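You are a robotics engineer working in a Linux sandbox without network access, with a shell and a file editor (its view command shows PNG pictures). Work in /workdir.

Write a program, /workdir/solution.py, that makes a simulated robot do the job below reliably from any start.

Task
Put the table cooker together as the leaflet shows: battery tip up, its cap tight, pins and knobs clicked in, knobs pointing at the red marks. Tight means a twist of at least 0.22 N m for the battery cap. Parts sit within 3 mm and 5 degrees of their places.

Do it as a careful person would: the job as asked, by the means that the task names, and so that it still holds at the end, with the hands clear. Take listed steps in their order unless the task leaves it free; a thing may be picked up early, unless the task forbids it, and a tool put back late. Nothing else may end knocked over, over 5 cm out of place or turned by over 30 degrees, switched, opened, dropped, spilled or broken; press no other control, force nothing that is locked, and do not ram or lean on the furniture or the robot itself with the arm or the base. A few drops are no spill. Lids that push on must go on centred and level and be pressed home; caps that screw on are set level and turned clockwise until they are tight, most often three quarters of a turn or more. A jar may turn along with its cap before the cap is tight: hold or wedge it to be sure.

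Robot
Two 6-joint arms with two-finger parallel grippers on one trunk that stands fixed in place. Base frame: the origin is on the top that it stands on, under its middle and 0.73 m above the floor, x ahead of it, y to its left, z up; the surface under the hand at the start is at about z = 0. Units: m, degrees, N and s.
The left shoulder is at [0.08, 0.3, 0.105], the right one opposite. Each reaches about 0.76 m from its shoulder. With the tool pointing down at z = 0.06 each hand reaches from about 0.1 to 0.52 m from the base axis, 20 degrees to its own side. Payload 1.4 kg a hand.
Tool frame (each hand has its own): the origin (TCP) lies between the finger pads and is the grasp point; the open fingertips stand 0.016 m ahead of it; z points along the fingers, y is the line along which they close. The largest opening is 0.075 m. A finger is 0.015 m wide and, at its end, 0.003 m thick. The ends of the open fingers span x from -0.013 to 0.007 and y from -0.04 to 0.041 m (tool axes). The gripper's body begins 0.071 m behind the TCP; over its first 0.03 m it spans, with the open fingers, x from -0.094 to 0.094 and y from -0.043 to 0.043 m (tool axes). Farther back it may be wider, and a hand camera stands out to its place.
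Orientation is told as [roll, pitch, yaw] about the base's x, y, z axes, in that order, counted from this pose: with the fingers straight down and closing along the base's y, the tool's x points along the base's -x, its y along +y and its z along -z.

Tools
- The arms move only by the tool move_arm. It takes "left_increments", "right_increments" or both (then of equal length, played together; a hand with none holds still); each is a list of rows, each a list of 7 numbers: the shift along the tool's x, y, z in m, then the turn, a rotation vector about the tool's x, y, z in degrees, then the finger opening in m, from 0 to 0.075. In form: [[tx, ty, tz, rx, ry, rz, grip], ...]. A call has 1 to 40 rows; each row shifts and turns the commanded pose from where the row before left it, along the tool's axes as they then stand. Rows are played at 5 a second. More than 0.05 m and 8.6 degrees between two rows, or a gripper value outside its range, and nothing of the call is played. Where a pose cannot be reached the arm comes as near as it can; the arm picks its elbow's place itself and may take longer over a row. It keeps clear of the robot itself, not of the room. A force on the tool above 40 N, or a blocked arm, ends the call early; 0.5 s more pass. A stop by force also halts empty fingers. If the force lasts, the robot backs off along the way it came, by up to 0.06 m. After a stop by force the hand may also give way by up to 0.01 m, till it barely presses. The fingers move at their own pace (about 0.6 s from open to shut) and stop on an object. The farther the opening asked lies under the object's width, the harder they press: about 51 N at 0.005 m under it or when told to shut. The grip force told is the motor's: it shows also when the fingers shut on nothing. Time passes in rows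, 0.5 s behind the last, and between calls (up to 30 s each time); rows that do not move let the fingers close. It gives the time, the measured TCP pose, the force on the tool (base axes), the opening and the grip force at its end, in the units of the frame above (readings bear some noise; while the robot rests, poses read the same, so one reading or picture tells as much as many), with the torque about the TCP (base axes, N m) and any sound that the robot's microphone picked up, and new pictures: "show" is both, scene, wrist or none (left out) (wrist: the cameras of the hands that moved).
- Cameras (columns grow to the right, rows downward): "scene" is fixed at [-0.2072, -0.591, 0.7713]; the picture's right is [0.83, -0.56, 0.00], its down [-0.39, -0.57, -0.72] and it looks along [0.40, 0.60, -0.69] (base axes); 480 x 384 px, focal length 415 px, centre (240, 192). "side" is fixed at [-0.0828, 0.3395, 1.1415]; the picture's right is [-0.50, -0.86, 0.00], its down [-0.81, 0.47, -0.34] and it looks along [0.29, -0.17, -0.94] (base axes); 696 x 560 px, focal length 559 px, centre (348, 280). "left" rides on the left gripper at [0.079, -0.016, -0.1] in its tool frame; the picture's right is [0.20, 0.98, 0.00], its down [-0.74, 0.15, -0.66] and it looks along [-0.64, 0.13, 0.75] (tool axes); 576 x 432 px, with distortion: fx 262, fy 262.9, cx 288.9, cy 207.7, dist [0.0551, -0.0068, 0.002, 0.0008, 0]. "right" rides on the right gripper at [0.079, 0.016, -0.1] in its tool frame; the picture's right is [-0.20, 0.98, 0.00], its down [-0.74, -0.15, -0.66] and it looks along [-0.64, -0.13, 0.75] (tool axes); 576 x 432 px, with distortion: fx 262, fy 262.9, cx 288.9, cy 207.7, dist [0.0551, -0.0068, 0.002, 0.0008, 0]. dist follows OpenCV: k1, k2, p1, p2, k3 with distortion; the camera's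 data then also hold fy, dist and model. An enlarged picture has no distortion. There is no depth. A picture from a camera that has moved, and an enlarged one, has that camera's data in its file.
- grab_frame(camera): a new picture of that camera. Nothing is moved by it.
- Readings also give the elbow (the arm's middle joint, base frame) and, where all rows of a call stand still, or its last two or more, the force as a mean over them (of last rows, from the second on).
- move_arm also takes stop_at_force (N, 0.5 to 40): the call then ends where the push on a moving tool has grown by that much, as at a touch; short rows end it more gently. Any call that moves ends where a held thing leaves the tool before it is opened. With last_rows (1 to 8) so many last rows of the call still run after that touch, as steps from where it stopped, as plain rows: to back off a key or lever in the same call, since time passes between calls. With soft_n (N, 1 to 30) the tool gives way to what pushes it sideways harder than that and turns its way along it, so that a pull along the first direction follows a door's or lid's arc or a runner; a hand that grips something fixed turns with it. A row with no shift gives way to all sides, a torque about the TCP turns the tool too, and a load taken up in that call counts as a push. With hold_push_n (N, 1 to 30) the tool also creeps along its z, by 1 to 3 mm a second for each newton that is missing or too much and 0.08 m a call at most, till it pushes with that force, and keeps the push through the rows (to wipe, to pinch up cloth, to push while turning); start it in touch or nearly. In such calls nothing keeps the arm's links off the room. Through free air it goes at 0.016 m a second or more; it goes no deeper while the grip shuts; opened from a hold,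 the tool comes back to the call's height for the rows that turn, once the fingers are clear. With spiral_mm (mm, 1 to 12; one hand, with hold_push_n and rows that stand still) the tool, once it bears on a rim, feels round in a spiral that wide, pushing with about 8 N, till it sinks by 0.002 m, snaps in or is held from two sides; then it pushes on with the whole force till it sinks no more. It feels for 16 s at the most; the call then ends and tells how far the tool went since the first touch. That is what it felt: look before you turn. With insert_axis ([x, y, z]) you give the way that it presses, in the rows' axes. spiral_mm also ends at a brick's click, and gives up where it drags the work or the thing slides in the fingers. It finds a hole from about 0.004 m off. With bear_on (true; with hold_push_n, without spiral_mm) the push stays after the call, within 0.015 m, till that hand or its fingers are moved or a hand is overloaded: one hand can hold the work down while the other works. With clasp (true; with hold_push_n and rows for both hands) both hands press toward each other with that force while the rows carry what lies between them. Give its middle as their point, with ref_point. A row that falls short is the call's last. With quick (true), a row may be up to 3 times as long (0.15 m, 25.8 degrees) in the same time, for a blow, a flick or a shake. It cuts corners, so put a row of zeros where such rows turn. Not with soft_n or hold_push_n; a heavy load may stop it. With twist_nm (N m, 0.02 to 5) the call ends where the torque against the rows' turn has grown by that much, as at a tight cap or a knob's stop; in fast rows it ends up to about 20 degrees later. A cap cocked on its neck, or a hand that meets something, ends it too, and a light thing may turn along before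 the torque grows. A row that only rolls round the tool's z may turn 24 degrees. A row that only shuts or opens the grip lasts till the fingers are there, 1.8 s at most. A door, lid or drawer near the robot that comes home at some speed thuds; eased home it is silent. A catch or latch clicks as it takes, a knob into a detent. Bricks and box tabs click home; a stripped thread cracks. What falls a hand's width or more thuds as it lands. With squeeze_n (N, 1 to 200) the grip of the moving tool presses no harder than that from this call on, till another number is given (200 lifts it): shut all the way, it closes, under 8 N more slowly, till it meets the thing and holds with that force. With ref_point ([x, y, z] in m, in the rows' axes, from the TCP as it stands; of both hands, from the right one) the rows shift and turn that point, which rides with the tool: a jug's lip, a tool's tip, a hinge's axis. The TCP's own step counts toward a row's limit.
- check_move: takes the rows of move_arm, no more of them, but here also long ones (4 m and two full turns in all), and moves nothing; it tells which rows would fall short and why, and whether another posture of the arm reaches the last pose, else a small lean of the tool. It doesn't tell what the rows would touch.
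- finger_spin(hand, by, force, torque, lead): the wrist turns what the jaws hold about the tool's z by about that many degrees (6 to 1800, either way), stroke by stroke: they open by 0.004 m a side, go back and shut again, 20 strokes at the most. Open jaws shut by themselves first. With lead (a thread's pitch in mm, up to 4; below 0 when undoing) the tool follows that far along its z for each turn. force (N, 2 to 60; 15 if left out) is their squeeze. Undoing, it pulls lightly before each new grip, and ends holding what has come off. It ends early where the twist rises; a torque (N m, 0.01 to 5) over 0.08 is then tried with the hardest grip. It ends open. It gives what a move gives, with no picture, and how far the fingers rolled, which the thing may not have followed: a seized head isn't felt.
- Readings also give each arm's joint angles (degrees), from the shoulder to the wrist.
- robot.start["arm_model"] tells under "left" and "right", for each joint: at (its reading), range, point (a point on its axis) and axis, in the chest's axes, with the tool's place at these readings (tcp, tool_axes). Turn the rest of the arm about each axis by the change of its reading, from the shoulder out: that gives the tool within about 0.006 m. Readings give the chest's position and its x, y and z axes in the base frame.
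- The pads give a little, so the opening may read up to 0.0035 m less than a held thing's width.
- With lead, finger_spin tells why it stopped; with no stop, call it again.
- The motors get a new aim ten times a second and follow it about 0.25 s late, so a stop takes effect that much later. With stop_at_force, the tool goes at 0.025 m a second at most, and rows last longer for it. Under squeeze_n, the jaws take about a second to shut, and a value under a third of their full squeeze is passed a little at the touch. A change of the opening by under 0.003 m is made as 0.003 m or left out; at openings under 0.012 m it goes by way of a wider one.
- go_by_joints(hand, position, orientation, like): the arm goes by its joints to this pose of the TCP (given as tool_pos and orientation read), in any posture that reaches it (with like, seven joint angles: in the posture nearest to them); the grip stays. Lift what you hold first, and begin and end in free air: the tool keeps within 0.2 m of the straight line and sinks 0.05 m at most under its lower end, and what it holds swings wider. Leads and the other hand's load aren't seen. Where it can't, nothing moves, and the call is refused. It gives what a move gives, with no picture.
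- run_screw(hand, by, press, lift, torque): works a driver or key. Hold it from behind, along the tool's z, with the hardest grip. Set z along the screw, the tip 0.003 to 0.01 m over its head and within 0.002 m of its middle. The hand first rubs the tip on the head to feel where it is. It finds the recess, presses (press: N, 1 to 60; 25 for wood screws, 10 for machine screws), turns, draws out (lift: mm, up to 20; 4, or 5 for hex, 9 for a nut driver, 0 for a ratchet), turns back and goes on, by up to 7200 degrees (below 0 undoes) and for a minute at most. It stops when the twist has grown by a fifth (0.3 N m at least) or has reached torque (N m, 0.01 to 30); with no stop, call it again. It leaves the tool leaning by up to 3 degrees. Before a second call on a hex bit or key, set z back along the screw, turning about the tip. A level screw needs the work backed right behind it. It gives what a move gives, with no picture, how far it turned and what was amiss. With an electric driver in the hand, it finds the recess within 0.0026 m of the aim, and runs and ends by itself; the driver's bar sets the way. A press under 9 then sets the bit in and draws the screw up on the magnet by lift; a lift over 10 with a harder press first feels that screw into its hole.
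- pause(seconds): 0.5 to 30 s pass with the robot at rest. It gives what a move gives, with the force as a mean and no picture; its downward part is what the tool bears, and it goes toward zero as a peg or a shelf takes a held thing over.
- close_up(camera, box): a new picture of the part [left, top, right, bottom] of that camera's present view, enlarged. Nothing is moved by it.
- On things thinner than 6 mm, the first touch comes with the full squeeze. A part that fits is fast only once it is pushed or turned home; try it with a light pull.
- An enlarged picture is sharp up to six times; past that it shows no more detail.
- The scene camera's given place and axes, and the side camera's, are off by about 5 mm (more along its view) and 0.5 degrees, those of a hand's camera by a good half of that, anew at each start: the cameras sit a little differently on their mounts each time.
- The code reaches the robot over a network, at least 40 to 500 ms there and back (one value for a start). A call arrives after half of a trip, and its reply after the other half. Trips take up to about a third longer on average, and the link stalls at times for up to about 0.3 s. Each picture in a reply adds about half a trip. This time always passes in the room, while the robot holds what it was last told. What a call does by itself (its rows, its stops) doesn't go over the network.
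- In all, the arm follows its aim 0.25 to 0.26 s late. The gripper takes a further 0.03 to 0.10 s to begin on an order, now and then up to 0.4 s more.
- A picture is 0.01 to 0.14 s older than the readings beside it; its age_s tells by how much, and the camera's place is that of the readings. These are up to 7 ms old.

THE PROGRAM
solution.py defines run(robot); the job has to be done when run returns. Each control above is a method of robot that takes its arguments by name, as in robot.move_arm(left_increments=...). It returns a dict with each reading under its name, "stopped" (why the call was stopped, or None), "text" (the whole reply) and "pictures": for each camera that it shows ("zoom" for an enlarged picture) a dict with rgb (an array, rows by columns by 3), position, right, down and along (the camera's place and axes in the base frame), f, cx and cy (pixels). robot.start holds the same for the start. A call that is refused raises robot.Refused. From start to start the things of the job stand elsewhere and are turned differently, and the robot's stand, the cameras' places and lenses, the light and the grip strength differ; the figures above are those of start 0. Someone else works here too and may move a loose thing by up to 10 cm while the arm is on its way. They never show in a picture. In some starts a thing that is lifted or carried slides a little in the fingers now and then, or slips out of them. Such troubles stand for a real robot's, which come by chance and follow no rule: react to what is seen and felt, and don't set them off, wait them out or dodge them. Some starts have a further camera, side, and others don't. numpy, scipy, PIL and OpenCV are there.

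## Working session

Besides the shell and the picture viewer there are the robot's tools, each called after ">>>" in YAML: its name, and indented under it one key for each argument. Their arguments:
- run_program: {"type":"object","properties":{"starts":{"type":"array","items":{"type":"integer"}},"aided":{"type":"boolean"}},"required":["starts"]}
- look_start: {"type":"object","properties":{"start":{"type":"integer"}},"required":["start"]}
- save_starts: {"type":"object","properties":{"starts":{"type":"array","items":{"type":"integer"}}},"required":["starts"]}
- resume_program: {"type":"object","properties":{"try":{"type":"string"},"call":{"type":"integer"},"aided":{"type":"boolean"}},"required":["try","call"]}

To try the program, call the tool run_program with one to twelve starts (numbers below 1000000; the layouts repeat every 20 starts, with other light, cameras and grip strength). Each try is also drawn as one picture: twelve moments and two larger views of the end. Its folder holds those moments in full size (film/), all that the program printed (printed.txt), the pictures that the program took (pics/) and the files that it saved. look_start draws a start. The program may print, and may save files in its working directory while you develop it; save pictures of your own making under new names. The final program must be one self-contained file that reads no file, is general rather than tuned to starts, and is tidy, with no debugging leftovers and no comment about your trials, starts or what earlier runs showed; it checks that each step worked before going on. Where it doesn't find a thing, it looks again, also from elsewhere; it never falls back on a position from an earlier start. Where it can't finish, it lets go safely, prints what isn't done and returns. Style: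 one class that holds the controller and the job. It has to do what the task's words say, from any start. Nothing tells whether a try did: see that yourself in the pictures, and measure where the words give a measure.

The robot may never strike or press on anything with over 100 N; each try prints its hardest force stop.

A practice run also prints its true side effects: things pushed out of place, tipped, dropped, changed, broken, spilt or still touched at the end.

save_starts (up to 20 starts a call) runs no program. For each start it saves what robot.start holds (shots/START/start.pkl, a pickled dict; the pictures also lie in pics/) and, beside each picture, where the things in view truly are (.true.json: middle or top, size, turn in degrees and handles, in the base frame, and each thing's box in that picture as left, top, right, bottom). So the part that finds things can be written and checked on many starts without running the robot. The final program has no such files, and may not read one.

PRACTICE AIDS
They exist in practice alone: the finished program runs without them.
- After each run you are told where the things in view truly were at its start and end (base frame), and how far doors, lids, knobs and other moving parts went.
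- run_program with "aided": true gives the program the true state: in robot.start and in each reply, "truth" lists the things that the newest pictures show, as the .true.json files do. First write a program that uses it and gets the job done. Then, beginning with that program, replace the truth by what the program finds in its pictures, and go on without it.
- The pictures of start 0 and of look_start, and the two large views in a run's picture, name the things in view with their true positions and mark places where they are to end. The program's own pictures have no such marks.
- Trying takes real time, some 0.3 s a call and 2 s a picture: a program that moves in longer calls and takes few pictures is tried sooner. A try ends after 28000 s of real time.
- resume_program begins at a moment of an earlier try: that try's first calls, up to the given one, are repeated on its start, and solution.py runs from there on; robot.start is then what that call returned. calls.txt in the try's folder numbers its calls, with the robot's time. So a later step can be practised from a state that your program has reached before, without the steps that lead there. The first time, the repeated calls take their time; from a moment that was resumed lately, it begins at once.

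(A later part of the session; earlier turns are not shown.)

```bash
cd /workdir/dev; wc -l src/*.py; cat src/9b_handle.py
```

```text
   164 src/1_base.py
   208 src/2_solids.py
   348 src/3_shapes.py
   153 src/4_vision.py
   156 src/5_colour.py
   378 src/6_class.py
   187 src/7_survey.py
   266 src/8_search.py
   226 src/9a_plan.py
   428 src/9b_handle.py
  2514 total

    # ------------------------------------------------------------ measuring at close range

    def zoom(self, arm, kind, T, margin):
        """An enlarged view of a thing and its surroundings."""
        around = margin * np.vstack([np.eye(3), -np.eye(3)])
        return self.picture(arm, (apply(T, SKINS[kind][:, :3])[:, None] + around).reshape(-1, 3))

    def sight_part(self, arm, part, T, reach):
        """Where a loose part that should be near T is; None if it is not there."""
        doubt = None
        if part.kind == 'pot rest' and T[2, 2] > .99:
            # A standing rest shows only its edge, so its distance is taken from what it stands in.
            T, doubt = self.sight_seat(arm, part.T, part.kind), spread(.4, 2)
        elif part.kind not in PINS and abs(T[2, 1 if part.kind == 'pot rest' else 2]) < .9999:
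            doubt = spread(6, 5, pose(p=middle_of(part.kind)))
        view = self.zoom(arm, part.kind, T, reach)
        found = self.match(view, part.kind, look_alikes(part.kind, T), reach, self.scenery(arm, [part]), doubt)
        return found.T if found.score > RECOGNISED else None

    def sight_load(self, arm):
        """Measure how the part sits in the fingers, where it may have swung or slid."""
        kind, pads = arm.part.kind, shift(z=.012)
        view = self.zoom(arm, kind, self.tool(arm) @ arm.hold, .014)
        tool, hand = self.tool(arm), self.scenery(arm, [arm.part])[-1:]
        doubt = (spread(.5, (3, 6, 1.5), inv(arm.anchor) @ pads)
                 + spread((0, 0, 1.2), 0, pose((tool @ arm.anchor)[:3, :3].T)))
        found = self.match(view, kind, [tool @ arm.anchor], .008, hand, doubt)
        if found.score < .75:
            drop, roll, pitch = np.array(list(product(range(0, 19, 3), (-8, 0, 8), range(-24, 25, 8)))).T
            slips = raised(tool, -drop * MM) @ pads @ turn(0, roll * DEG) @ turn(1, pitch * DEG) @ inv(pads)
            again = self.match(view, kind, slips @ arm.anchor, .003, hand, doubt)
            found = again if again.merit > found.merit + .045 else found
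        if found.score < RECOGNISED:
            raise RuntimeError(f'the {kind} is not in the hand as it should be')
        if apart(kind, tool @ arm.anchor, found.T, 2 * MM, 4 * DEG):
            arm.anchor = inv(tool) @ found.T
            found = fit(view, SHAPES[kind], found.T, found.T, doubt, hand, (2, 1.5, 1.3))
        arm.hold = inv(tool) @ found.T

    def sight_seat(self, arm, seat, kind):
        """Where a seat is, as this camera sees the cooker or the rack and what is already on it."""
        def together(things):
            return [s for thing in things for s in moved(SHAPES[thing.kind], inv(base.T) @ thing.T)]

        if kind == 'pot rest' and seat[2, 3] < .03:
            base = self.rack
            built = hosts = [base] + [part for part in self.things() if part.kind == kind and part.T[2, 2] > .99
                                      and norm((part.T - base.T)[:3, 3]) < 2 * RACK_PITCH]
        else:
            # Pan, guard, rests and cap have play, so the last word goes to what holds the part.
            base = self.cooker
            built = [base] + [part for part in self.parts if part.done]
            hosts = [thing for thing in built
                     if (thing.kind == 'wind guard' if kind == 'pot rest' else thing.kind not in LOOSE + ('cap',))]
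        view = self.zoom(arm, kind, seat, max(.075 - np.ptp(SKINS[kind][:, 0]) / 2, .015))
        solids, scenery, frame = together(built), self.scenery(arm, built), inv(base.T) @ seat
        starts = [T for _, T in slide(view, solids, base.T, .07 * view.f[0], scenery, count=2)] + [base.T, *base.seen]
        rough = max((fit(view, solids, T, base.T, spread((5, 5, 2), (.35, .35, 1), frame), scenery, (7, 5, 3, 2, 1.3))
                     for T in starts), key=lambda f: f.score, default=None)
        if not rough or rough.score < .35:
            raise RuntimeError(f'the seat of the {kind} is not to be seen')
        base.seen = [rough.T]
        scenery.append((together(without(built, hosts)), rough.T))
        doubt, widths = spread((1, 1, .4), (.15, .15, .7), frame), (4, 3, 2, 1.3, 1)
        if kind == 'pot rest' and base is self.cooker:
            doubt, widths = spread((2, 2, .4), (.15, .15, 2), frame), (9, 6, *widths)
        return fit(view, together(hosts), rough.T, rough.T, doubt, scenery, widths).T @ frame

    # ------------------------------------------------------------ picking up

    def hover(self, move, tools):
        """Bring the open fingers over the first of some tool poses, all of which must be in reach."""
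        arm, arm.grip = move.arm, move.grasp.opening
        if not self.travel(arm, inverse(arm.root, raised(tools[0], move.source.rise))[0], 4, tools):
            raise RuntimeError(f'the {arm.side} arm cannot get to the {move.source.part.name}')

    def approach(self, move):
        """Bring the open fingers round a part; gives its pose as seen from there, or None if things have moved."""
        arm, part, rise = move.arm, move.source.part, move.source.rise
        tool = inv(part.T) @ move.take @ move.grasp.T
        self.hover(move, [part.T @ tool])
        seen = self.sight_part(arm, part, part.T, .022)
        if self.has_moved(part, part.T, seen) or self.hemmed_in(move, laid_down(part.kind, seen), tool):
            return None
        for height, tolerance, limit in ((.65 * rise, 2 * MM, 8 * MM), (2 * MM, 2.5 * MM, 5 * MM)):
            if norm(self.settle(arm, raised(seen @ tool, height), tolerance, 2)[:3]) > limit:
                raise RuntimeError(f'the fingers do not get round the {part.name}')
        earlier, seen = seen, self.sight_part(arm, part, seen, .008)
        if self.has_moved(part, earlier, seen):
            self.withdraw(arm, rise)
            return None
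        self.settle(arm, seen @ tool, .8 * MM, 3)
        return seen

    def hemmed_in(self, move, seen, tool):
        """Measure the loose parts beside the fingers' way from the same place; tells whether they block it."""
        def gap(other):
            return (distance(SHAPES[other.kind], apply(inv(other.T), balls[:, :3])) - balls[:, 3]).min()

        arm, part = move.arm, move.source.part
        balls = np.vstack(place_balls(raised(seen @ tool, np.linspace(0, move.source.rise, 9)), hand_balls(arm.grip)))
        near = [other for other in self.things([part]) if other.kind in LOOKS and not other.done and gap(other) < .012]
        for other in near:
            found = self.sight_part(arm, other, other.T, .018)
            other.T = other.T if found is None else laid_down(other.kind, found)
        blocked = any(gap(other) < -self.daring - MM for other in near)
        part.T = seen if blocked else part.T
        return blocked

    def has_moved(self, part, expected, seen):
        """Whether a part is gone from where it was expected, which is then noted."""
        if seen is not None and not apart(part.kind, expected, seen, .014, 8 * DEG):
            return False
        part.last, part.T, part.done = expected, None if seen is None else laid_down(part.kind, seen), False
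        return True

    def close_on(self, arm, grasp):
        """Shut the fingers, and make sure that they have met the part."""
        self.set_grip(arm, 0)
        if not -4 * MM < self.opening(arm) - grasp.width < 2 * MM:
            raise RuntimeError('the fingers have missed the part')

    def pick(self, move):
        """Take a part as planned; tells whether it was there."""
        arm, part, grasp = move.arm, move.source.part, move.grasp
        seen = self.approach(move)
        if seen is None:
            return False
        hold = inv(self.tool(arm)) @ seen @ inv(part.T) @ move.take
        self.close_on(arm, grasp)
        arm.part, arm.grasp = part, grasp
        arm.hold = arm.anchor = shift(y=-(hold @ grasp.T)[1, 3]) @ hold
        self.withdraw(arm, move.source.rise)
        self.sight_load(arm)
        return True

    def withdraw(self, arm, rise):
        """Lift the held part straight up, or draw the open fingers off it, as far as the arm reaches."""
        tool, heights = self.tool(arm), np.linspace(rise, 0, 12)
        tools = shift(z=heights) @ tool if arm.part else raised(tool, heights)
        self.ease(arm, tools[np.argmax(self.postures(arm, tools)[1] > -2 * DEG)], speed=.04, rows=3)

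    # ------------------------------------------------------------ putting down and putting in

    def put(self, move):
        """Bring the held part to its planned place and let go of it there; tells whether it stays as it should."""
        arm, part = move.arm, move.arm.part
        move = self.carry(move)
        if move.target.role == 'stage':
            self.set_down(arm, move.put)
        else:
            self.insert(arm, move.put)
        snaps = part.kind in PINS + KNOBS
        part.T, part.done = move.put, snaps and move.final
        self.let_go(arm)
        with suppress(RuntimeError):
            self.withdraw(arm, move.target.rise)
        sits = move.target.role == 'stage' or snaps or self.check_seat(arm, part)
        part.done = sits and move.final
        return sits

    def carry(self, move):
        """Bring the held part over its place, planning anew if it has slid or the way is barred; gives the move."""
        def has_slid():
            return apart(kind, inv(move.grasp.T), arm.hold, 5 * MM, 6 * DEG)

        def barely_held():
            return move.final and kind in PINS and bite(arm.hold) < 2 * MM

        arm, kind, arrived = move.arm, move.arm.part.kind, True
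        for _ in range(5):
            if has_slid() or barely_held() or not arrived:
                move = self.plan_held(arm, move.final and not barely_held())
            tool = move.put @ inv(arm.hold)
            above = shift(z=move.target.rise) @ tool
            arrived = self.travel(arm, inverse(arm.root, above)[0], 4, [tool])
            if arrived:
                if norm((self.tool(arm) - above)[:3, 3]) > .022:
                    raise RuntimeError(f'the {kind} has caught on something')
                self.sight_load(arm)
                if not (has_slid() or barely_held()):
                    return move
        raise RuntimeError(f'the {kind} cannot be brought to its place')

    def height(self, arm, place):
        """How far the held part is above a place."""
        return (self.tool(arm) @ arm.hold - place)[2, 3]

    def lower(self, arm, place, height, **options):
        """Aim the held part at a height above a place; tells how high it stays."""
        self.ease(arm, shift(z=height) @ place @ inv(arm.hold), **options)
        return self.height(arm, place)

    def set_down(self, arm, place):
        """Lower the held part until the table bears it."""
        self.settle(arm, shift(z=.012) @ place @ inv(arm.hold), 1.5 * MM, 2)
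        for height in np.arange(6, -20, -4) * MM:
            if self.lower(arm, place, height, rows=5) > height + 2.5 * MM:
                return

    def relax(self, arm):
        """Take the strain off the hand."""
        self.move(arm, interpolate(arm.aim, arm.reading + arm.sag, .01, 3 * DEG))

    def let_go(self, arm):
        self.relax(arm)
        self.set_grip(arm, arm.grasp.release)
        arm.part = None

    def insert(self, arm, seat):
        """Line the held part up over its seat and ease it home; late tries aim a little nearer and farther."""
        kind = arm.part.kind
        engage, home, push = FITS[kind] * np.array([MM, MM, 1])
        home = max(home, arm.grasp.drop + 2.5 * MM)
        seen, self.snapped = self.sight_seat(arm, seat, kind), False
        self.settle(arm, shift(z=clear_height(kind) + .016) @ seen @ inv(arm.hold), 3 * MM, 2)
        for attempt, nearer in enumerate((0, 0, 2 * MM, -2 * MM)):
            self.settle(arm, shift(z=engage + 6 * MM) @ seen @ inv(arm.hold), 1.5 * MM, 2)
            self.sight_load(arm)
            to_camera = (self.tool(arm) @ arm.mount - seen)[:2, 3]
            seen = shift(*to_camera * nearer / norm(to_camera)) @ self.sight_seat(arm, seat, kind)
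            self.settle(arm, shift(z=engage + 3 * MM) @ seen @ inv(arm.hold), .6 * MM)
            height = self.feed(arm, seen, engage, min(home, engage / 2))
            if -5.5 * MM < height < home and (not push or self.press(arm, push + 5 * attempt)) or push and self.snapped:
                return
            if abs(height - engage) < 6 * MM:
                self.touch_up(arm, engage - height)
            self.lower(arm, seen, engage + 6 * MM, speed=.03, rows=1)
        raise RuntimeError(f'the {kind} does not go in')

    def touch_up(self, arm, rise):
        """Slide the held part's estimate along the line of sight to the height that was felt."""
        ray = (arm.hold - arm.mount)[:3, 3]
        arm.hold = arm.anchor = pose(p=ray * rise / (self.tool(arm)[2, :3] @ ray)) @ arm.hold

    def feed(self, arm, seat, engage, sunk):
        """Ease the held part down step by step, coaxing it where it is held up too high; tells how high it stays."""
        floor = arm.grasp.drop or -9 * MM
        aim = height = engage + MM
        while aim > floor:
            gliding = 6.5 * MM < height < engage - 4 * MM
            aim = max(max(height - .01, 3 * MM) if gliding else min(aim, height) - 3.5 * MM, floor)
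            height = self.lower(arm, seat, aim, speed=.015, rows=7)
            if height > aim + 3 * MM:
                if height < sunk or arm.part.kind == 'cap' or not self.coax(arm, seat, height):
                    break
                aim = self.height(arm, seat)
        return self.height(arm, seat)

    def coax(self, arm, seat, height):
        """Bear lightly on a part that is held up, then tap along a widening spiral; tells whether it sinks."""
        if self.lower(arm, seat, height, rows=7, force=4) < height - 1.5 * MM:
            return True
        for turns in np.linspace(0, 1, 25) + [[0], [1], [2]]:
            path = (.8 + .8 * turns) * MM * np.array([np.cos(2 * np.pi * turns), np.sin(2 * np.pi * turns)])
            self.jiggle(arm, shift(*path, height) @ seat @ inv(arm.hold), np.full(len(turns), 2.5), 2)
            if self.height(arm, seat) < height - 1.5 * MM:
                return True
        return False

    def press(self, arm, push):
        """Push the held part straight down, harder and harder; tells whether it has snapped in."""
        for force in np.arange(8, min(push, 33) + 1, 5):
            aim = arm.reading + arm.sag + self.lead(arm, force)
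            if self.snapped or not self.play(arm, np.vstack([interpolate(arm.aim, aim, .008, 2.5 * DEG)[1:], aim])):
                break
        self.relax(arm)
        return self.snapped

    def sight_seated(self, arm, part):
        """Where a part that was put in is, as seen against its seat; None if it is not there."""
        seat = self.sight_seat(arm, part.T, part.kind)
        view, drift = self.zoom(arm, part.kind, seat, .012), seat @ inv(part.T)
        scenery = [(S, drift @ T) for S, T in self.scenery(arm, [part])[:-1]] + self.scenery(arm)[-1:]
        doubt = spread((.4, .4, 2) if part.kind == 'pot rest' else 2, 3)
        found = self.match(view, part.kind, [seat], .008, scenery, doubt)
        # One picture tells distance poorly, so a small error along the line of sight does not count.
        expected, seen = [apply(T, middle_of(part.kind)) - view.T[:3, 3] for T in (seat, found.T)]
        back = expected / norm(expected) * np.clip(norm(expected) - norm(seen), -.008, .004)
        return inv(drift) @ pose(p=back) @ found.T if found.score > RECOGNISED else None

    def check_seat(self, arm, part):
        """Whether a part that was put in sits right, if need be by a look from elsewhere; if not, note where it is."""
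        found = None
        for again in (False, True):
            with suppress(RuntimeError):
                camera = again and self.look_at(apply(part.T, SKINS[part.kind][:, :3]), [part])
                found = self.sight_seated(camera or arm, part)
            if found is not None and sits_right(part.kind, part.T, found):
                part.T = upright(found, part.T[2, 3]) if part.kind in LOOSE else part.T
                return True
        part.last, part.T = part.T, found
        return False

    # ------------------------------------------------------------ screwing the cap down

    def tighten(self, move):
        """Screw the cap down; one that jams early or never takes is left loose, to be set on anew."""
        arm, cap, rise = move.arm, move.source.part, move.source.rise
        self.hover(move, cap.T @ move.arc[[0, -1]])
        move.neck = self.sight_seat(arm, cap.T, cap.kind)
        self.settle(arm, raised(move.neck @ move.arc[0], .65 * rise), 2 * MM, 2)
        self.ease(arm, move.neck @ move.arc[0], speed=.04, rows=3)
        resisted = self.screw(move, move.arc, CAP_TWIST, CAP_TURNS)
        self.cap_tight = cap.done = resisted and self.cap_turns > .75
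        if resisted and not self.cap_tight:
            self.screw(move, move.arc[::-1], 2 * CAP_TWIST, -.25)
        self.cap_turns = 0
        self.withdraw(arm, rise)

    def screw(self, move, arc, twist, goal):
        """Turn the cap about its neck, stroke by stroke, up to a count of turns; tells whether it held out before."""
        arm, cap, resisted = move.arm, move.source.part, 0
        while resisted < 2 and self.cap_turns / goal < 1:
            self.regrip(move, arc)
            start = self.tool(arm)
            if not self.sweep(arm, move.neck @ arc, 2, twist_nm=twist) and 'torque' not in str(self.reply['stopped']):
                raise RuntimeError('the hand was held up in turning the cap')
            turned = -yaw_of(self.tool(arm) @ inv(start))
            resisted = resisted + 1 if self.reply['stopped'] and abs(turned) < 12 * DEG else 0
            self.cap_turns += turned / (2 * np.pi)
            cap.T = pose(cap.T[:3, :3], self.seat_of(cap)[:3, 3] - Z * CAP_PITCH * np.clip(self.cap_turns, 0, 2))
            self.relax(arm)
            self.set_grip(arm, move.grasp.opening)
        return resisted == 2

    def regrip(self, move, arc):
        """Take the open fingers back to the start of a stroke and shut them on the cap, centred on its neck."""
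        arm, cap = move.arm, move.source.part
        place = norm(offset(self.tool(arm), move.neck @ arc)[:, 3:], axis=1).argmin()
        if place > 3:
            self.sweep(arm, move.neck @ arc[place::-3])
        for _ in range(3):
            self.settle(arm, move.neck @ arc[0], MM, 2)
            earlier, move.neck = move.neck, self.sight_seat(arm, cap.T, cap.kind)
            if norm((move.neck - earlier)[:2, 3]) < MM:
                break
        self.close_on(arm, move.grasp)

    # ------------------------------------------------------------ the job

    def recover(self):
        """After a mishap: note what was lost, get clear, and put down what is still held."""
        for arm in self.arms:
            if arm.part and self.opening(arm) < max(arm.grasp.width - 4 * MM, .8 * MM):
                arm.part.last, arm.part.T, arm.part = self.tool(arm) @ arm.hold, None, None
            if not self.parked(arm):
                with suppress(RuntimeError):
                    self.relax(arm)
                    if not arm.part and not arm.grip:
                        self.set_grip(arm, min(self.opening(arm) + .012, OPEN))
                    self.withdraw(arm, .03)
            if arm.part:
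                self.put(self.plan_held(arm, False))

    def advance(self, part):
        """Take a part one move nearer to its seat, or screw it down there."""
        if part.T is None:
            self.find_again(part)
            seat = self.seat_of(part)
            if part.kind not in PINS + KNOBS and not apart(part.kind, seat, part.T, MM, DEG):
                part.done = self.check_seat(self.left if self.parked(self.right) else self.right, part)
                return
        move = self.plan_turning(part) if part.done else self.plan(part)
        if not move:
            part.last, part.T = part.T, None
            raise RuntimeError(f'the hands cannot get at the {part.name}')
        twin = move.source.part
        if twin.kind == part.kind:
            twin.T, part.T, move.source.part = part.T, twin.T, part
        T, went_well = move.take, False
        try:
            if part.done:
                self.tighten(move)
                went_well = True
            elif self.pick(move):
                T = move.put
                went_well = self.put(move)
        finally:
            if not went_well:
                self.setbacks[twin.kind].append(T @ move.grasp.T)

    def finished(self, part):
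        return part.done and (part.kind != 'cap' or self.cap_tight)

    def fit_part(self, part):
        """Get one part to its seat, trying again where something goes amiss."""
        trouble = 'it does not sit right'
        if part.kind == 'pot rest':
            self.choose_seat(part)
        for _ in range(16):
            try:
                if any(arm.part for arm in self.arms):
                    self.recover()
                self.advance(part)
            except RuntimeError as mishap:
                trouble = mishap
                with suppress(RuntimeError):
                    self.recover()
            if self.finished(part):
                return
        raise RuntimeError(f'the {part.name} could not be fitted: {trouble}')

    def clear_hands(self):
        """Put down what is still held and draw both hands away."""
        for arm in self.arms:
            if arm.part:
                with suppress(RuntimeError):
                    self.recover()
            with suppress(RuntimeError):
                self.park(arm)

    def run(self):
        try:
            self.prepare()
            self.survey()
            for part in self.parts:
                self.fit_part(part)
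        except (RuntimeError, LookupError) as trouble:
            print(f'Stopped: {trouble}.')
        self.clear_hands()
        left_over = [part.name for part in self.parts if not self.finished(part)]
        print('Not done: ' + ', '.join(left_over) + '.' if left_over else 'The cooker is put together.')


def run(robot):
    CookerJob(robot).run()
```

```bash
cd /workdir/dev; cat src/6_class.py
```

```text
# ---------------------------------------------------------------- the room

CELLS = grid((-.14, .86), (-.6, .92), 5 * MM)
POLE = np.vstack([beads((0, 0, 10), (0, 0, 60), 58), beads((-25, 0, 100), (-160, 0, 640), 34)])
BASE_PLATES = [block(box((22, 98), (y - 103, y + 103), (0, 8)), 'dark') for y in (300, -300)]
PARK = np.radians([15, -30, 95, 80, 0, 0])
HEADROOM, HIGH_HEADROOM = .075, .115
DETOUR = 2.5
RECOGNISED = .52
JOINT_WEIGHT = np.array([1, 1, 1, .6, .5, .4])


WALLS = [block(box((0, 2e3), (-3e3, 1e3), (0, 2e3))), block(box((-2e3, 1e3), (0, 2e3), (0, 2e3)))]
TABLE_DEPTH, LEAFLET_WIDTH = .8, .42


def leaflet_shape(foot, ys):
    """A leaflet and its stand, from the x of its foot and the y of its sides."""
    return block([(foot / MM + x, y / MM, z) for y in ys for x, z in ((0, 0), (149, 257), (160, 257), (170, 0))])


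def find_corner(blue, seen):
    """The corner between the front and the left wall, from where the table's hue ends."""
    steps = [(np.roll(blue, -1, k) - np.roll(blue, 1, k)) * np.roll(seen, -1, k) * np.roll(seen, 1, k) for k in (0, 1)]
    places, found = np.arange(.55, .9, MM), []
    for R in turn(2, np.arange(-6, 6, .25) * DEG):
        along = np.moveaxis(CELLS @ R[:3, :3], -1, 0)
        lines = [cv2.GaussianBlur(np.histogram(a, places, weights=np.tanh(step / .08))[0], (1, 0), 1, sigmaY=3).ravel()
                 for a, step in zip(along, steps)]
        found.append((np.max(lines, 1), R @ shift(*places[np.argmax(lines, 1)])))
    strengths, corner = max(found, key=lambda f: f[0].sum())
    return corner if strengths.min() > 3 else None


def find_leaflets(paper, corner, cooker):
    """The leaflet behind the cooker, and whatever hides the front wall's foot at the table's far end."""
    cells, width = grid((-.3, -.05), (-1.4, 0), 5 * MM), round(LEAFLET_WIDTH / (5 * MM))
    paper = on_chart(paper, apply(corner, cells.reshape(-1, 3))).reshape(cells.shape[:2]).astype(np.float32)
    kernel = np.zeros((11, width + 12), np.float32)
    kernel[:3, 6:-6], kernel[3:, 6:-6], kernel[3:, :6], kernel[3:, -6:] = -1, 3 / 8, -3 / 8, -3 / 8
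    match = cv2.filter2D(paper - .5, -1, kernel, anchor=(6, 3), borderType=cv2.BORDER_CONSTANT)
    behind = abs(cells[..., 1] + LEAFLET_WIDTH / 2 - (inv(corner) @ cooker)[1, 3]) < .15
    row, column = np.unravel_index((match * behind).argmax(), match.shape)
    foot, side = cells[row, column, :2] - 2.5 * MM
    far = cells[0, np.argmax(np.cumsum(paper[min(row + 2, len(paper) - 1):, :column + 1].mean(0) - .75)), 1]
    return [leaflet_shape(foot, (side, side + LEAFLET_WIDTH)), leaflet_shape(foot, (-2, far))]


def on_chart(values, points):
    """The values of the cells under the points."""
    index = ((points - CELLS[0, 0])[:, :2] / (5 * MM)).round().astype(int)
    return values[tuple(np.clip(index, 0, np.array(values.shape) - 1).T)]


def without(things, others):
    return [thing for thing in things if not any(thing is other for other in others)]


def read_joints(reply, side):
    R = Rotation.from_euler('xyz', reply[side + '_orientation'], degrees=True).as_matrix()
    return inverse(SHOULDER[side], pose(R, reply[side + '_tool_pos']) @ DOWN)[0]


def interpolate(start, end, stride, angle):
    """Postures from start to end, so close that hand and wrist move by stride and turn by angle."""
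    *_, wrist, tool = links(np.eye(4), np.linspace(start, end, 9))
    steps = offset(tool[:-1], tool[1:])
    count = 8 * max(norm(steps[:, :3], axis=1).max() / stride, norm(steps[:, 3:], axis=1).max() / angle,
                    norm(np.diff(wrist[:, :3, 3], axis=0), axis=1).max() / stride)
    return np.linspace(start, end, int(count) + 2)


class CookerJob:
    """The controller of both arms and the job that it does."""

    def __init__(self, robot):
        self.robot, self.reply = robot, robot.start
        self.random = np.random.default_rng(1)
        self.arms = [self.new_arm(side) for side in SHOULDER]
        self.left, self.right = self.arms
        self.cooker, self.rack = [Record(name=kind, kind=kind, T=None, seen=[], done=True)
                                  for kind in ('cooker', 'rack')]
        self.parts = [Record(name=kind, kind=kind, seat=shift(x * MM, y * MM, z * MM) @ turn(2, angle * DEG), T=None,
                             last=None, merit=0, done=False) for kind, x, y, z, angle in STEPS]
        self.setbacks = {kind: [] for kind in FITS}
        self.guard = next(part for part in self.parts if part.kind == 'wind guard')
        self.wide_views, self.examined, self.hints = [], [], []
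        self.snapped, self.cap_turns, self.cap_tight = False, 0, False
        self.room = Record(T=shift(.6, .54), solids=WALLS + [leaflet_shape(-.21, (-2, 0))], screens=[])
        self.chart, self.clutter, self.headroom, self.daring = np.zeros(CELLS.shape), None, HIGH_HEADROOM, 0

    def new_arm(self, side):
        reading, picture = read_joints(self.reply, side), self.reply['pictures'][side]
        mount = inv(forward(SHOULDER[side], reading)) @ told_pose(picture)
        return Record(side=side, home=reading, reading=reading, aim=reading, zero=np.zeros(6), sag=np.zeros(6),
                      told_root=SHOULDER[side], root=SHOULDER[side], told_mount=mount, mount=mount,
                      lens=make_view(picture, mount), wood=None, grip=OPEN,
                      park=PARK * [1 if side == 'left' else -1, 1, 1, 1, 1, 1],
                      part=None, hold=None, anchor=None, grasp=None, barred=[], cooker_sights=[], finger_sights=[])

    # ------------------------------------------------------------ readings and pictures

    def call(self, control, **arguments):
        try:
            reply = getattr(self.robot, control)(**arguments)
        except self.robot.Refused as refusal:
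            raise RuntimeError(f'{control} was refused: {refusal}') from None
        if 'left_tool_pos' in reply:
            self.reply = reply
            for arm in self.arms:
                arm.reading = read_joints(reply, arm.side)
        self.snapped |= any(sound in str(reply.get('heard')) for sound in ('snap', 'click'))
        return reply

    def joints(self, arm):
        return arm.reading + arm.zero

    def tool(self, arm):
        return forward(arm.root, self.joints(arm))

    def opening(self, arm):
        return self.reply[arm.side + '_opening']

    def other(self, arm):
        return self.right if arm is self.left else self.left

    def picture(self, arm, points=None):
        """A view from the hand's camera, enlarged round the points if there are any."""
        if points is None:
            picture = self.call('grab_frame', camera=arm.side)['pictures'][arm.side]
        else:
            size = arm.lens.size
            pixels = np.clip(project(arm.lens, apply(inv(self.tool(arm) @ arm.mount), points)), 0, size)
            half = size * np.clip((np.ptp(pixels, axis=0) / size).max() / 2, 1 / 12, .5)
            middle = np.clip((pixels.min(0) + pixels.max(0)) / 2, half, size - half)
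            frame = np.r_[middle - half, middle + half].round().astype(int).tolist()
            picture = self.call('close_up', camera=arm.side, box=frame)['pictures']['zoom']
        arm.reading = inverse(arm.told_root, told_pose(picture) @ inv(arm.told_mount))[0]
        view = make_view(picture, self.tool(arm) @ arm.mount, arm.wood)
        view.arm, view.reading = arm, arm.reading
        return view

    # ------------------------------------------------------------ what is in the way

    def things(self, skip=()):
        """All that is known to stand on the table or to sit on the cooker."""
        placed = [thing for thing in (self.cooker, self.rack, *self.parts) if thing.T is not None]
        return without(placed, [*skip, *(arm.part for arm in self.arms)])

    def scenery(self, arm, skip=()):
        """Solids and poses of the things, the hand and what it holds."""
        tool = self.tool(arm)
        found = [(SHAPES[thing.kind], thing.T) for thing in self.things(skip)]
        found.append((finger_shapes(self.opening(arm)) + [PALM], tool))
        if arm.part and without([arm.part], skip):
            found.append((SHAPES[arm.part.kind], tool @ arm.hold))
        return found

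    def arm_balls(self, arm, q=None):
        frames = links(arm.root, self.joints(arm) if q is None else q)
        return np.concatenate([place_balls(T, balls) for T, balls in zip(frames, LINK_BALLS)], -2)

    def robot_balls(self, arm):
        """The pole and the other arm."""
        other = self.other(arm)
        fingers = place_balls(self.tool(other), np.array([[-.015, 0, -.02, .06]]))
        return np.vstack([POLE, np.vstack([self.arm_balls(other), fingers]) + [0, 0, 0, .02]])

    def gaps(self, arm, q, opening, load=None, skip=()):
        """For postures and each ball of links, fingers, hand and load: its gap to anything, and its height."""
        frames = links(arm.root, q)
        hand = hand_balls(opening) if load is None else np.vstack([hand_balls(opening), load])
        balls = np.concatenate([place_balls(T, B) for T, B in zip(frames, LINK_BALLS[:-1] + [hand])][:0:-1], 1)
        flat = balls.reshape(-1, 4)
        gap = np.minimum(self.room_at(flat[:, :3], skip) - flat[:, 3], ball_gap(flat, self.robot_balls(arm)))
        gap = gap.reshape(len(q), -1)
        gap[:, -1] = np.minimum(gap[:, -1], own_gap(links(arm.root, q - arm.zero)) + 3 * MM)
        for barred in arm.barred:
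            gap[:, -1] = np.minimum(gap[:, -1], .15 * (norm((q - barred) * JOINT_WEIGHT, axis=1) - .2))
        return gap, (balls[..., 2] - balls[..., 3])[:, :-len(LINK_BALLS[1])]

    def clearance(self, arm, q, opening, load=None, skip=()):
        """For each posture, the least gap to anything and the least height over the table."""
        return [values.min(1) for values in self.gaps(arm, q, opening, load, skip)]

    def room_at(self, points, skip=()):
        """How far points are from the room and from all that stands on the table."""
        gap = np.minimum(distance(self.room.solids, apply(inv(self.room.T), points)), distance(BASE_PLATES, points))
        for thing in self.things(skip):
            span = corners(SHAPES[thing.kind], thing.T)
            away = box_distance(span.min(0), span.max(0), points)
            near = away < np.minimum(gap, .08)
            if near.any():
                away[near] = distance(SHAPES[thing.kind], apply(inv(thing.T), points[near]))
            gap = np.minimum(gap, away)
        if self.clutter is not None:
            gap = np.minimum(gap, np.hypot(on_chart(self.clutter, points), np.maximum(points[:, 2] - .1, 0)))
        return gap

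    def load(self, arm):
        return place_balls(arm.hold, SKINS[arm.part.kind]) if arm.part else None

    # ------------------------------------------------------------ moving

    def rows(self, arm, aims):
        """The increments that take the commanded pose through joint postures."""
        poses = forward(arm.told_root, np.vstack([arm.aim, aims]))
        steps = offset(poses[:-1], poses[1:])
        return np.c_[steps[:, :3], steps[:, 3:] / DEG, np.full(len(steps), arm.grip)].tolist()

    def play(self, arm, aims, **options):
        """Command a row of joint postures; tells whether they all ran."""
        aims = np.clip(aims, JOINT_MIN, JOINT_MAX)
        for first in range(0, len(aims), 40):
            batch = aims[first:first + 40]
            reply = self.call('move_arm', **{arm.side + '_increments': self.rows(arm, batch)}, **options)
            fell_short = 'out of reach' in reply['text']
            arm.aim = arm.reading if reply['stopped'] or fell_short else batch[-1]
            if fell_short:
                self.realign(arm)
            if reply['stopped'] or fell_short and abs(arm.reading - batch[-1]).max() > 5 * DEG:
                return False
        return True

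    def in_reach(self, arm, aims):
        """Ask whether the arm would follow postures; the first that it would not is barred from now on."""
        aims = np.array(aims)[np.unique(np.linspace(0, len(aims) - 1, 40).round().astype(int))]
        text = self.call('check_move', **{arm.side + '_increments': self.rows(arm, aims)})['text']
        short = re.search(r'short: row (\d+)', text)
        if short:
            arm.barred.append(aims[int(short[1]) - 1] + arm.zero)
        return not short

    def realign(self, arm):
        """Give the commanded pose anew as a whole, since increments let it drift."""
        T = forward(arm.told_root, arm.aim)
        angles = Rotation.from_matrix((T @ inv(DOWN))[:3, :3]).as_euler('xyz', degrees=True)
        with suppress(RuntimeError):
            self.call('go_by_joints', hand=arm.side, position=T[:3, 3].tolist(), orientation=angles.tolist(),
                      like=self.reply[arm.side + '_joint angles'])

    def move(self, arm, aims, **options):
        if not self.play(arm, aims, **options):
            raise RuntimeError(f'the {arm.side} arm was held up: {self.reply["stopped"] or "out of reach"}')

    def paced(self, arm, postures):
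        """Aims along straight joint paths through true postures, slowing at each."""
        aims = [arm.aim]
        for q in postures:
            end = q - arm.zero + arm.sag
            count = int(1.3 * len(interpolate(aims[-1], end, .04, 7.5 * DEG))) + 1
            pace = np.minimum(np.minimum(np.arange(count) + 1, count - np.arange(count)), max(count / 5, 1))
            aims += list(aims[-1] + (end - aims[-1]) * (np.cumsum(pace) / pace.sum())[:, None])
        return aims[1:]

    def route(self, arm, goal):
        """Postures on a free way to the goal, the shortest through a lazily checked road map; None if there is none."""
        start, opening, load = self.joints(arm), max(self.opening(arm), arm.grip), self.load(arm)
        ends = np.array([start, goal])
        end_gaps, end_heights = self.clearance(arm, ends, opening, load)
        end_points = forward(arm.root, ends)[:, :3, 3]

        def free(q):
            gap, height = self.clearance(arm, q, opening, load)
            away = norm((forward(arm.root, q)[:, None, :3, 3] - end_points)[..., :2], axis=2)
            return ((gap > np.minimum((end_gaps - 2 * MM - .2 * abs(end_gaps) + .2 * away).min(1), .018))
                    & (height > np.minimum((end_heights - 2 * MM + .6 * away).min(1), self.headroom)))

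        nodes, checked = ends, {}
        for scatter in (0, .2, .35, .6, .9, .9):
            if scatter:
                mix = self.random.choice([0, 1, .3, .5, .7], (70, 1))
                fresh = start + mix * (goal - start) + scatter * self.random.normal(size=(70, 6))
                fresh[:, 1:4] += (PARK - fresh)[:, 1:4] * self.random.uniform(0, scatter, (70, 1))
                fresh = np.clip(fresh, JOINT_MIN + 3 * DEG, JOINT_MAX - 3 * DEG)
                nodes = np.vstack([nodes, fresh[self.well_posed(arm, fresh) & free(fresh)]])
            lengths = norm((nodes[:, None] - nodes) * JOINT_WEIGHT, axis=2) + .15
            for _ in range(120):
                for edge in [edge for edge, ok in checked.items() if not ok]:
                    lengths[edge] = lengths[edge[::-1]] = 0
                before, path = dijkstra(lengths, indices=1, return_predecessors=True)[1], [0]
                if before[0] < 0:
                    break
                while path[-1] != 1:
                    path.append(before[path[-1]])
                for edge in zip(path, path[1:]):
                    if edge not in checked:
                        q = interpolate(*nodes[list(edge)], .012, 6 * DEG)
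                        checked[edge] = self.well_posed(arm, q).all() and free(q[::4]).all() and free(q).all()
                    if not checked[edge]:
                        break
                else:
                    return nodes[path[1:]]
        return None

    def lead(self, arm, force):
        """How far the joints must be led for the hand or its load to push straight down."""
        return force * push_lead(arm.root, self.joints(arm), arm.hold[:3, 3] if arm.part else np.zeros(3))

    def aims_for(self, arm, tools, slack, force=0.):
        """Aims through tool poses, each joint led by a multiple of its dead band that slack gives for the postures."""
        q, room = self.postures(arm, tools)
        if room[-1] < -3 * DEG:
            raise RuntimeError(f'the {arm.side} arm does not reach that far')
        aims = q - arm.zero + arm.sag + slack(q) * dead_band(q[-1]) + self.lead(arm, force)
        return np.vstack([interpolate(arm.aim, aims[0], .03, 7 * DEG)[1:-1], aims])

    def sweep(self, arm, tools, force=0., **options):
        """Go smoothly through tool poses, with each joint led ahead of its friction; tells whether all rows ran."""
        def ahead(q):
            pace = np.gradient(q, axis=0)
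            return np.tanh(4 * pace / (abs(pace).max(0) + .02 * DEG))
        return self.play(arm, self.aims_for(arm, tools, ahead, force), **options)

    def jiggle(self, arm, tools, sizes, force=0.):
        """Go through tool poses with a slight shake that frees the joints."""
        self.move(arm, self.aims_for(arm, tools, lambda q: shake(sizes), force), quick=True)

    def ease(self, arm, target, speed=.02, rows=11, force=0.):
        """Go straight to a tool pose with a shake that dies away over so many rows."""
        start = forward(arm.root, arm.aim + arm.zero - arm.sag)
        way = offset(start, target)
        count = int(max(norm(way[:3]) / (.2 * speed), norm(way[3:]) / (2 * DEG))) + 1
        tools = nudge(start, way * np.minimum(np.arange(1, count + rows + 2) / count, 1)[:, None])
        self.jiggle(arm, tools, np.r_[np.full(count, 2.5), np.linspace(2.5, 1.1, rows), 0], force)

    def settle(self, arm, target, tolerance, tries=3):
        """Bring the tool, or the part in it, to rest within a tolerance, learning how the joints sag."""
        goal, point = inverse(arm.root, target)[0], arm.hold if arm.part else np.eye(4)
        for _ in range(tries):
            self.ease(arm, target, speed=.04)
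            error = offset(self.tool(arm) @ point, target @ point)
            miss = ((target - self.tool(arm)) @ point)[:3, 3]
            arm.sag = np.clip(arm.sag + .6 * (goal - self.joints(arm)), -DEG, DEG)
            if max(norm(miss * [1, 1, .4]), .04 * norm(error[3:])) < tolerance:
                break
        return error

    def set_grip(self, arm, opening):
        arm.grip = opening
        self.move(arm, [arm.aim])

    def well_posed(self, arm, q):
        """Which postures the arm will really take when it is told their tool poses."""
        again, room = inverse(arm.root, forward(arm.root, q))
        return (room > -4 * DEG) & (abs(again - q).max(-1) < 1e-4)

    def travel(self, arm, goal, rest=2, beyond=()):
        """Go to a posture with the other arm out of the way; tells whether it and the poses beyond are in reach."""
        self.park(self.other(arm))
        self.realign(arm)
        return self.make_way(arm, goal, rest, [inverse(arm.root, T)[0] - arm.zero for T in beyond])

    def make_way(self, arm, goal, rest=0, beyond=()):
        for _ in range(4):
            postures = self.route(arm, goal)
            if postures is None:
                break
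            aims = self.paced(arm, postures)
            if self.in_reach(arm, [*aims, *beyond]):
                self.move(arm, aims + aims[-1:] * rest)
                return True
            if norm((arm.barred[-1] - goal) * JOINT_WEIGHT) < .25:
                break
        return False

    def parked(self, arm):
        return abs(self.joints(arm) - arm.park).max() < 6 * DEG

    def park(self, arm):
        if not (self.parked(arm) or self.make_way(arm, arm.park)):
            raise RuntimeError(f'the {arm.side} arm cannot draw back')

    def postures(self, arm, tools):
        """True joint angles for tool poses, and the room left at the joint limits."""
        q, room = inverse(arm.root, tools)
        return q, np.minimum(room + 3 * DEG, np.minimum(q - arm.zero - JOINT_MIN, JOINT_MAX - q + arm.zero).min(-1))
```

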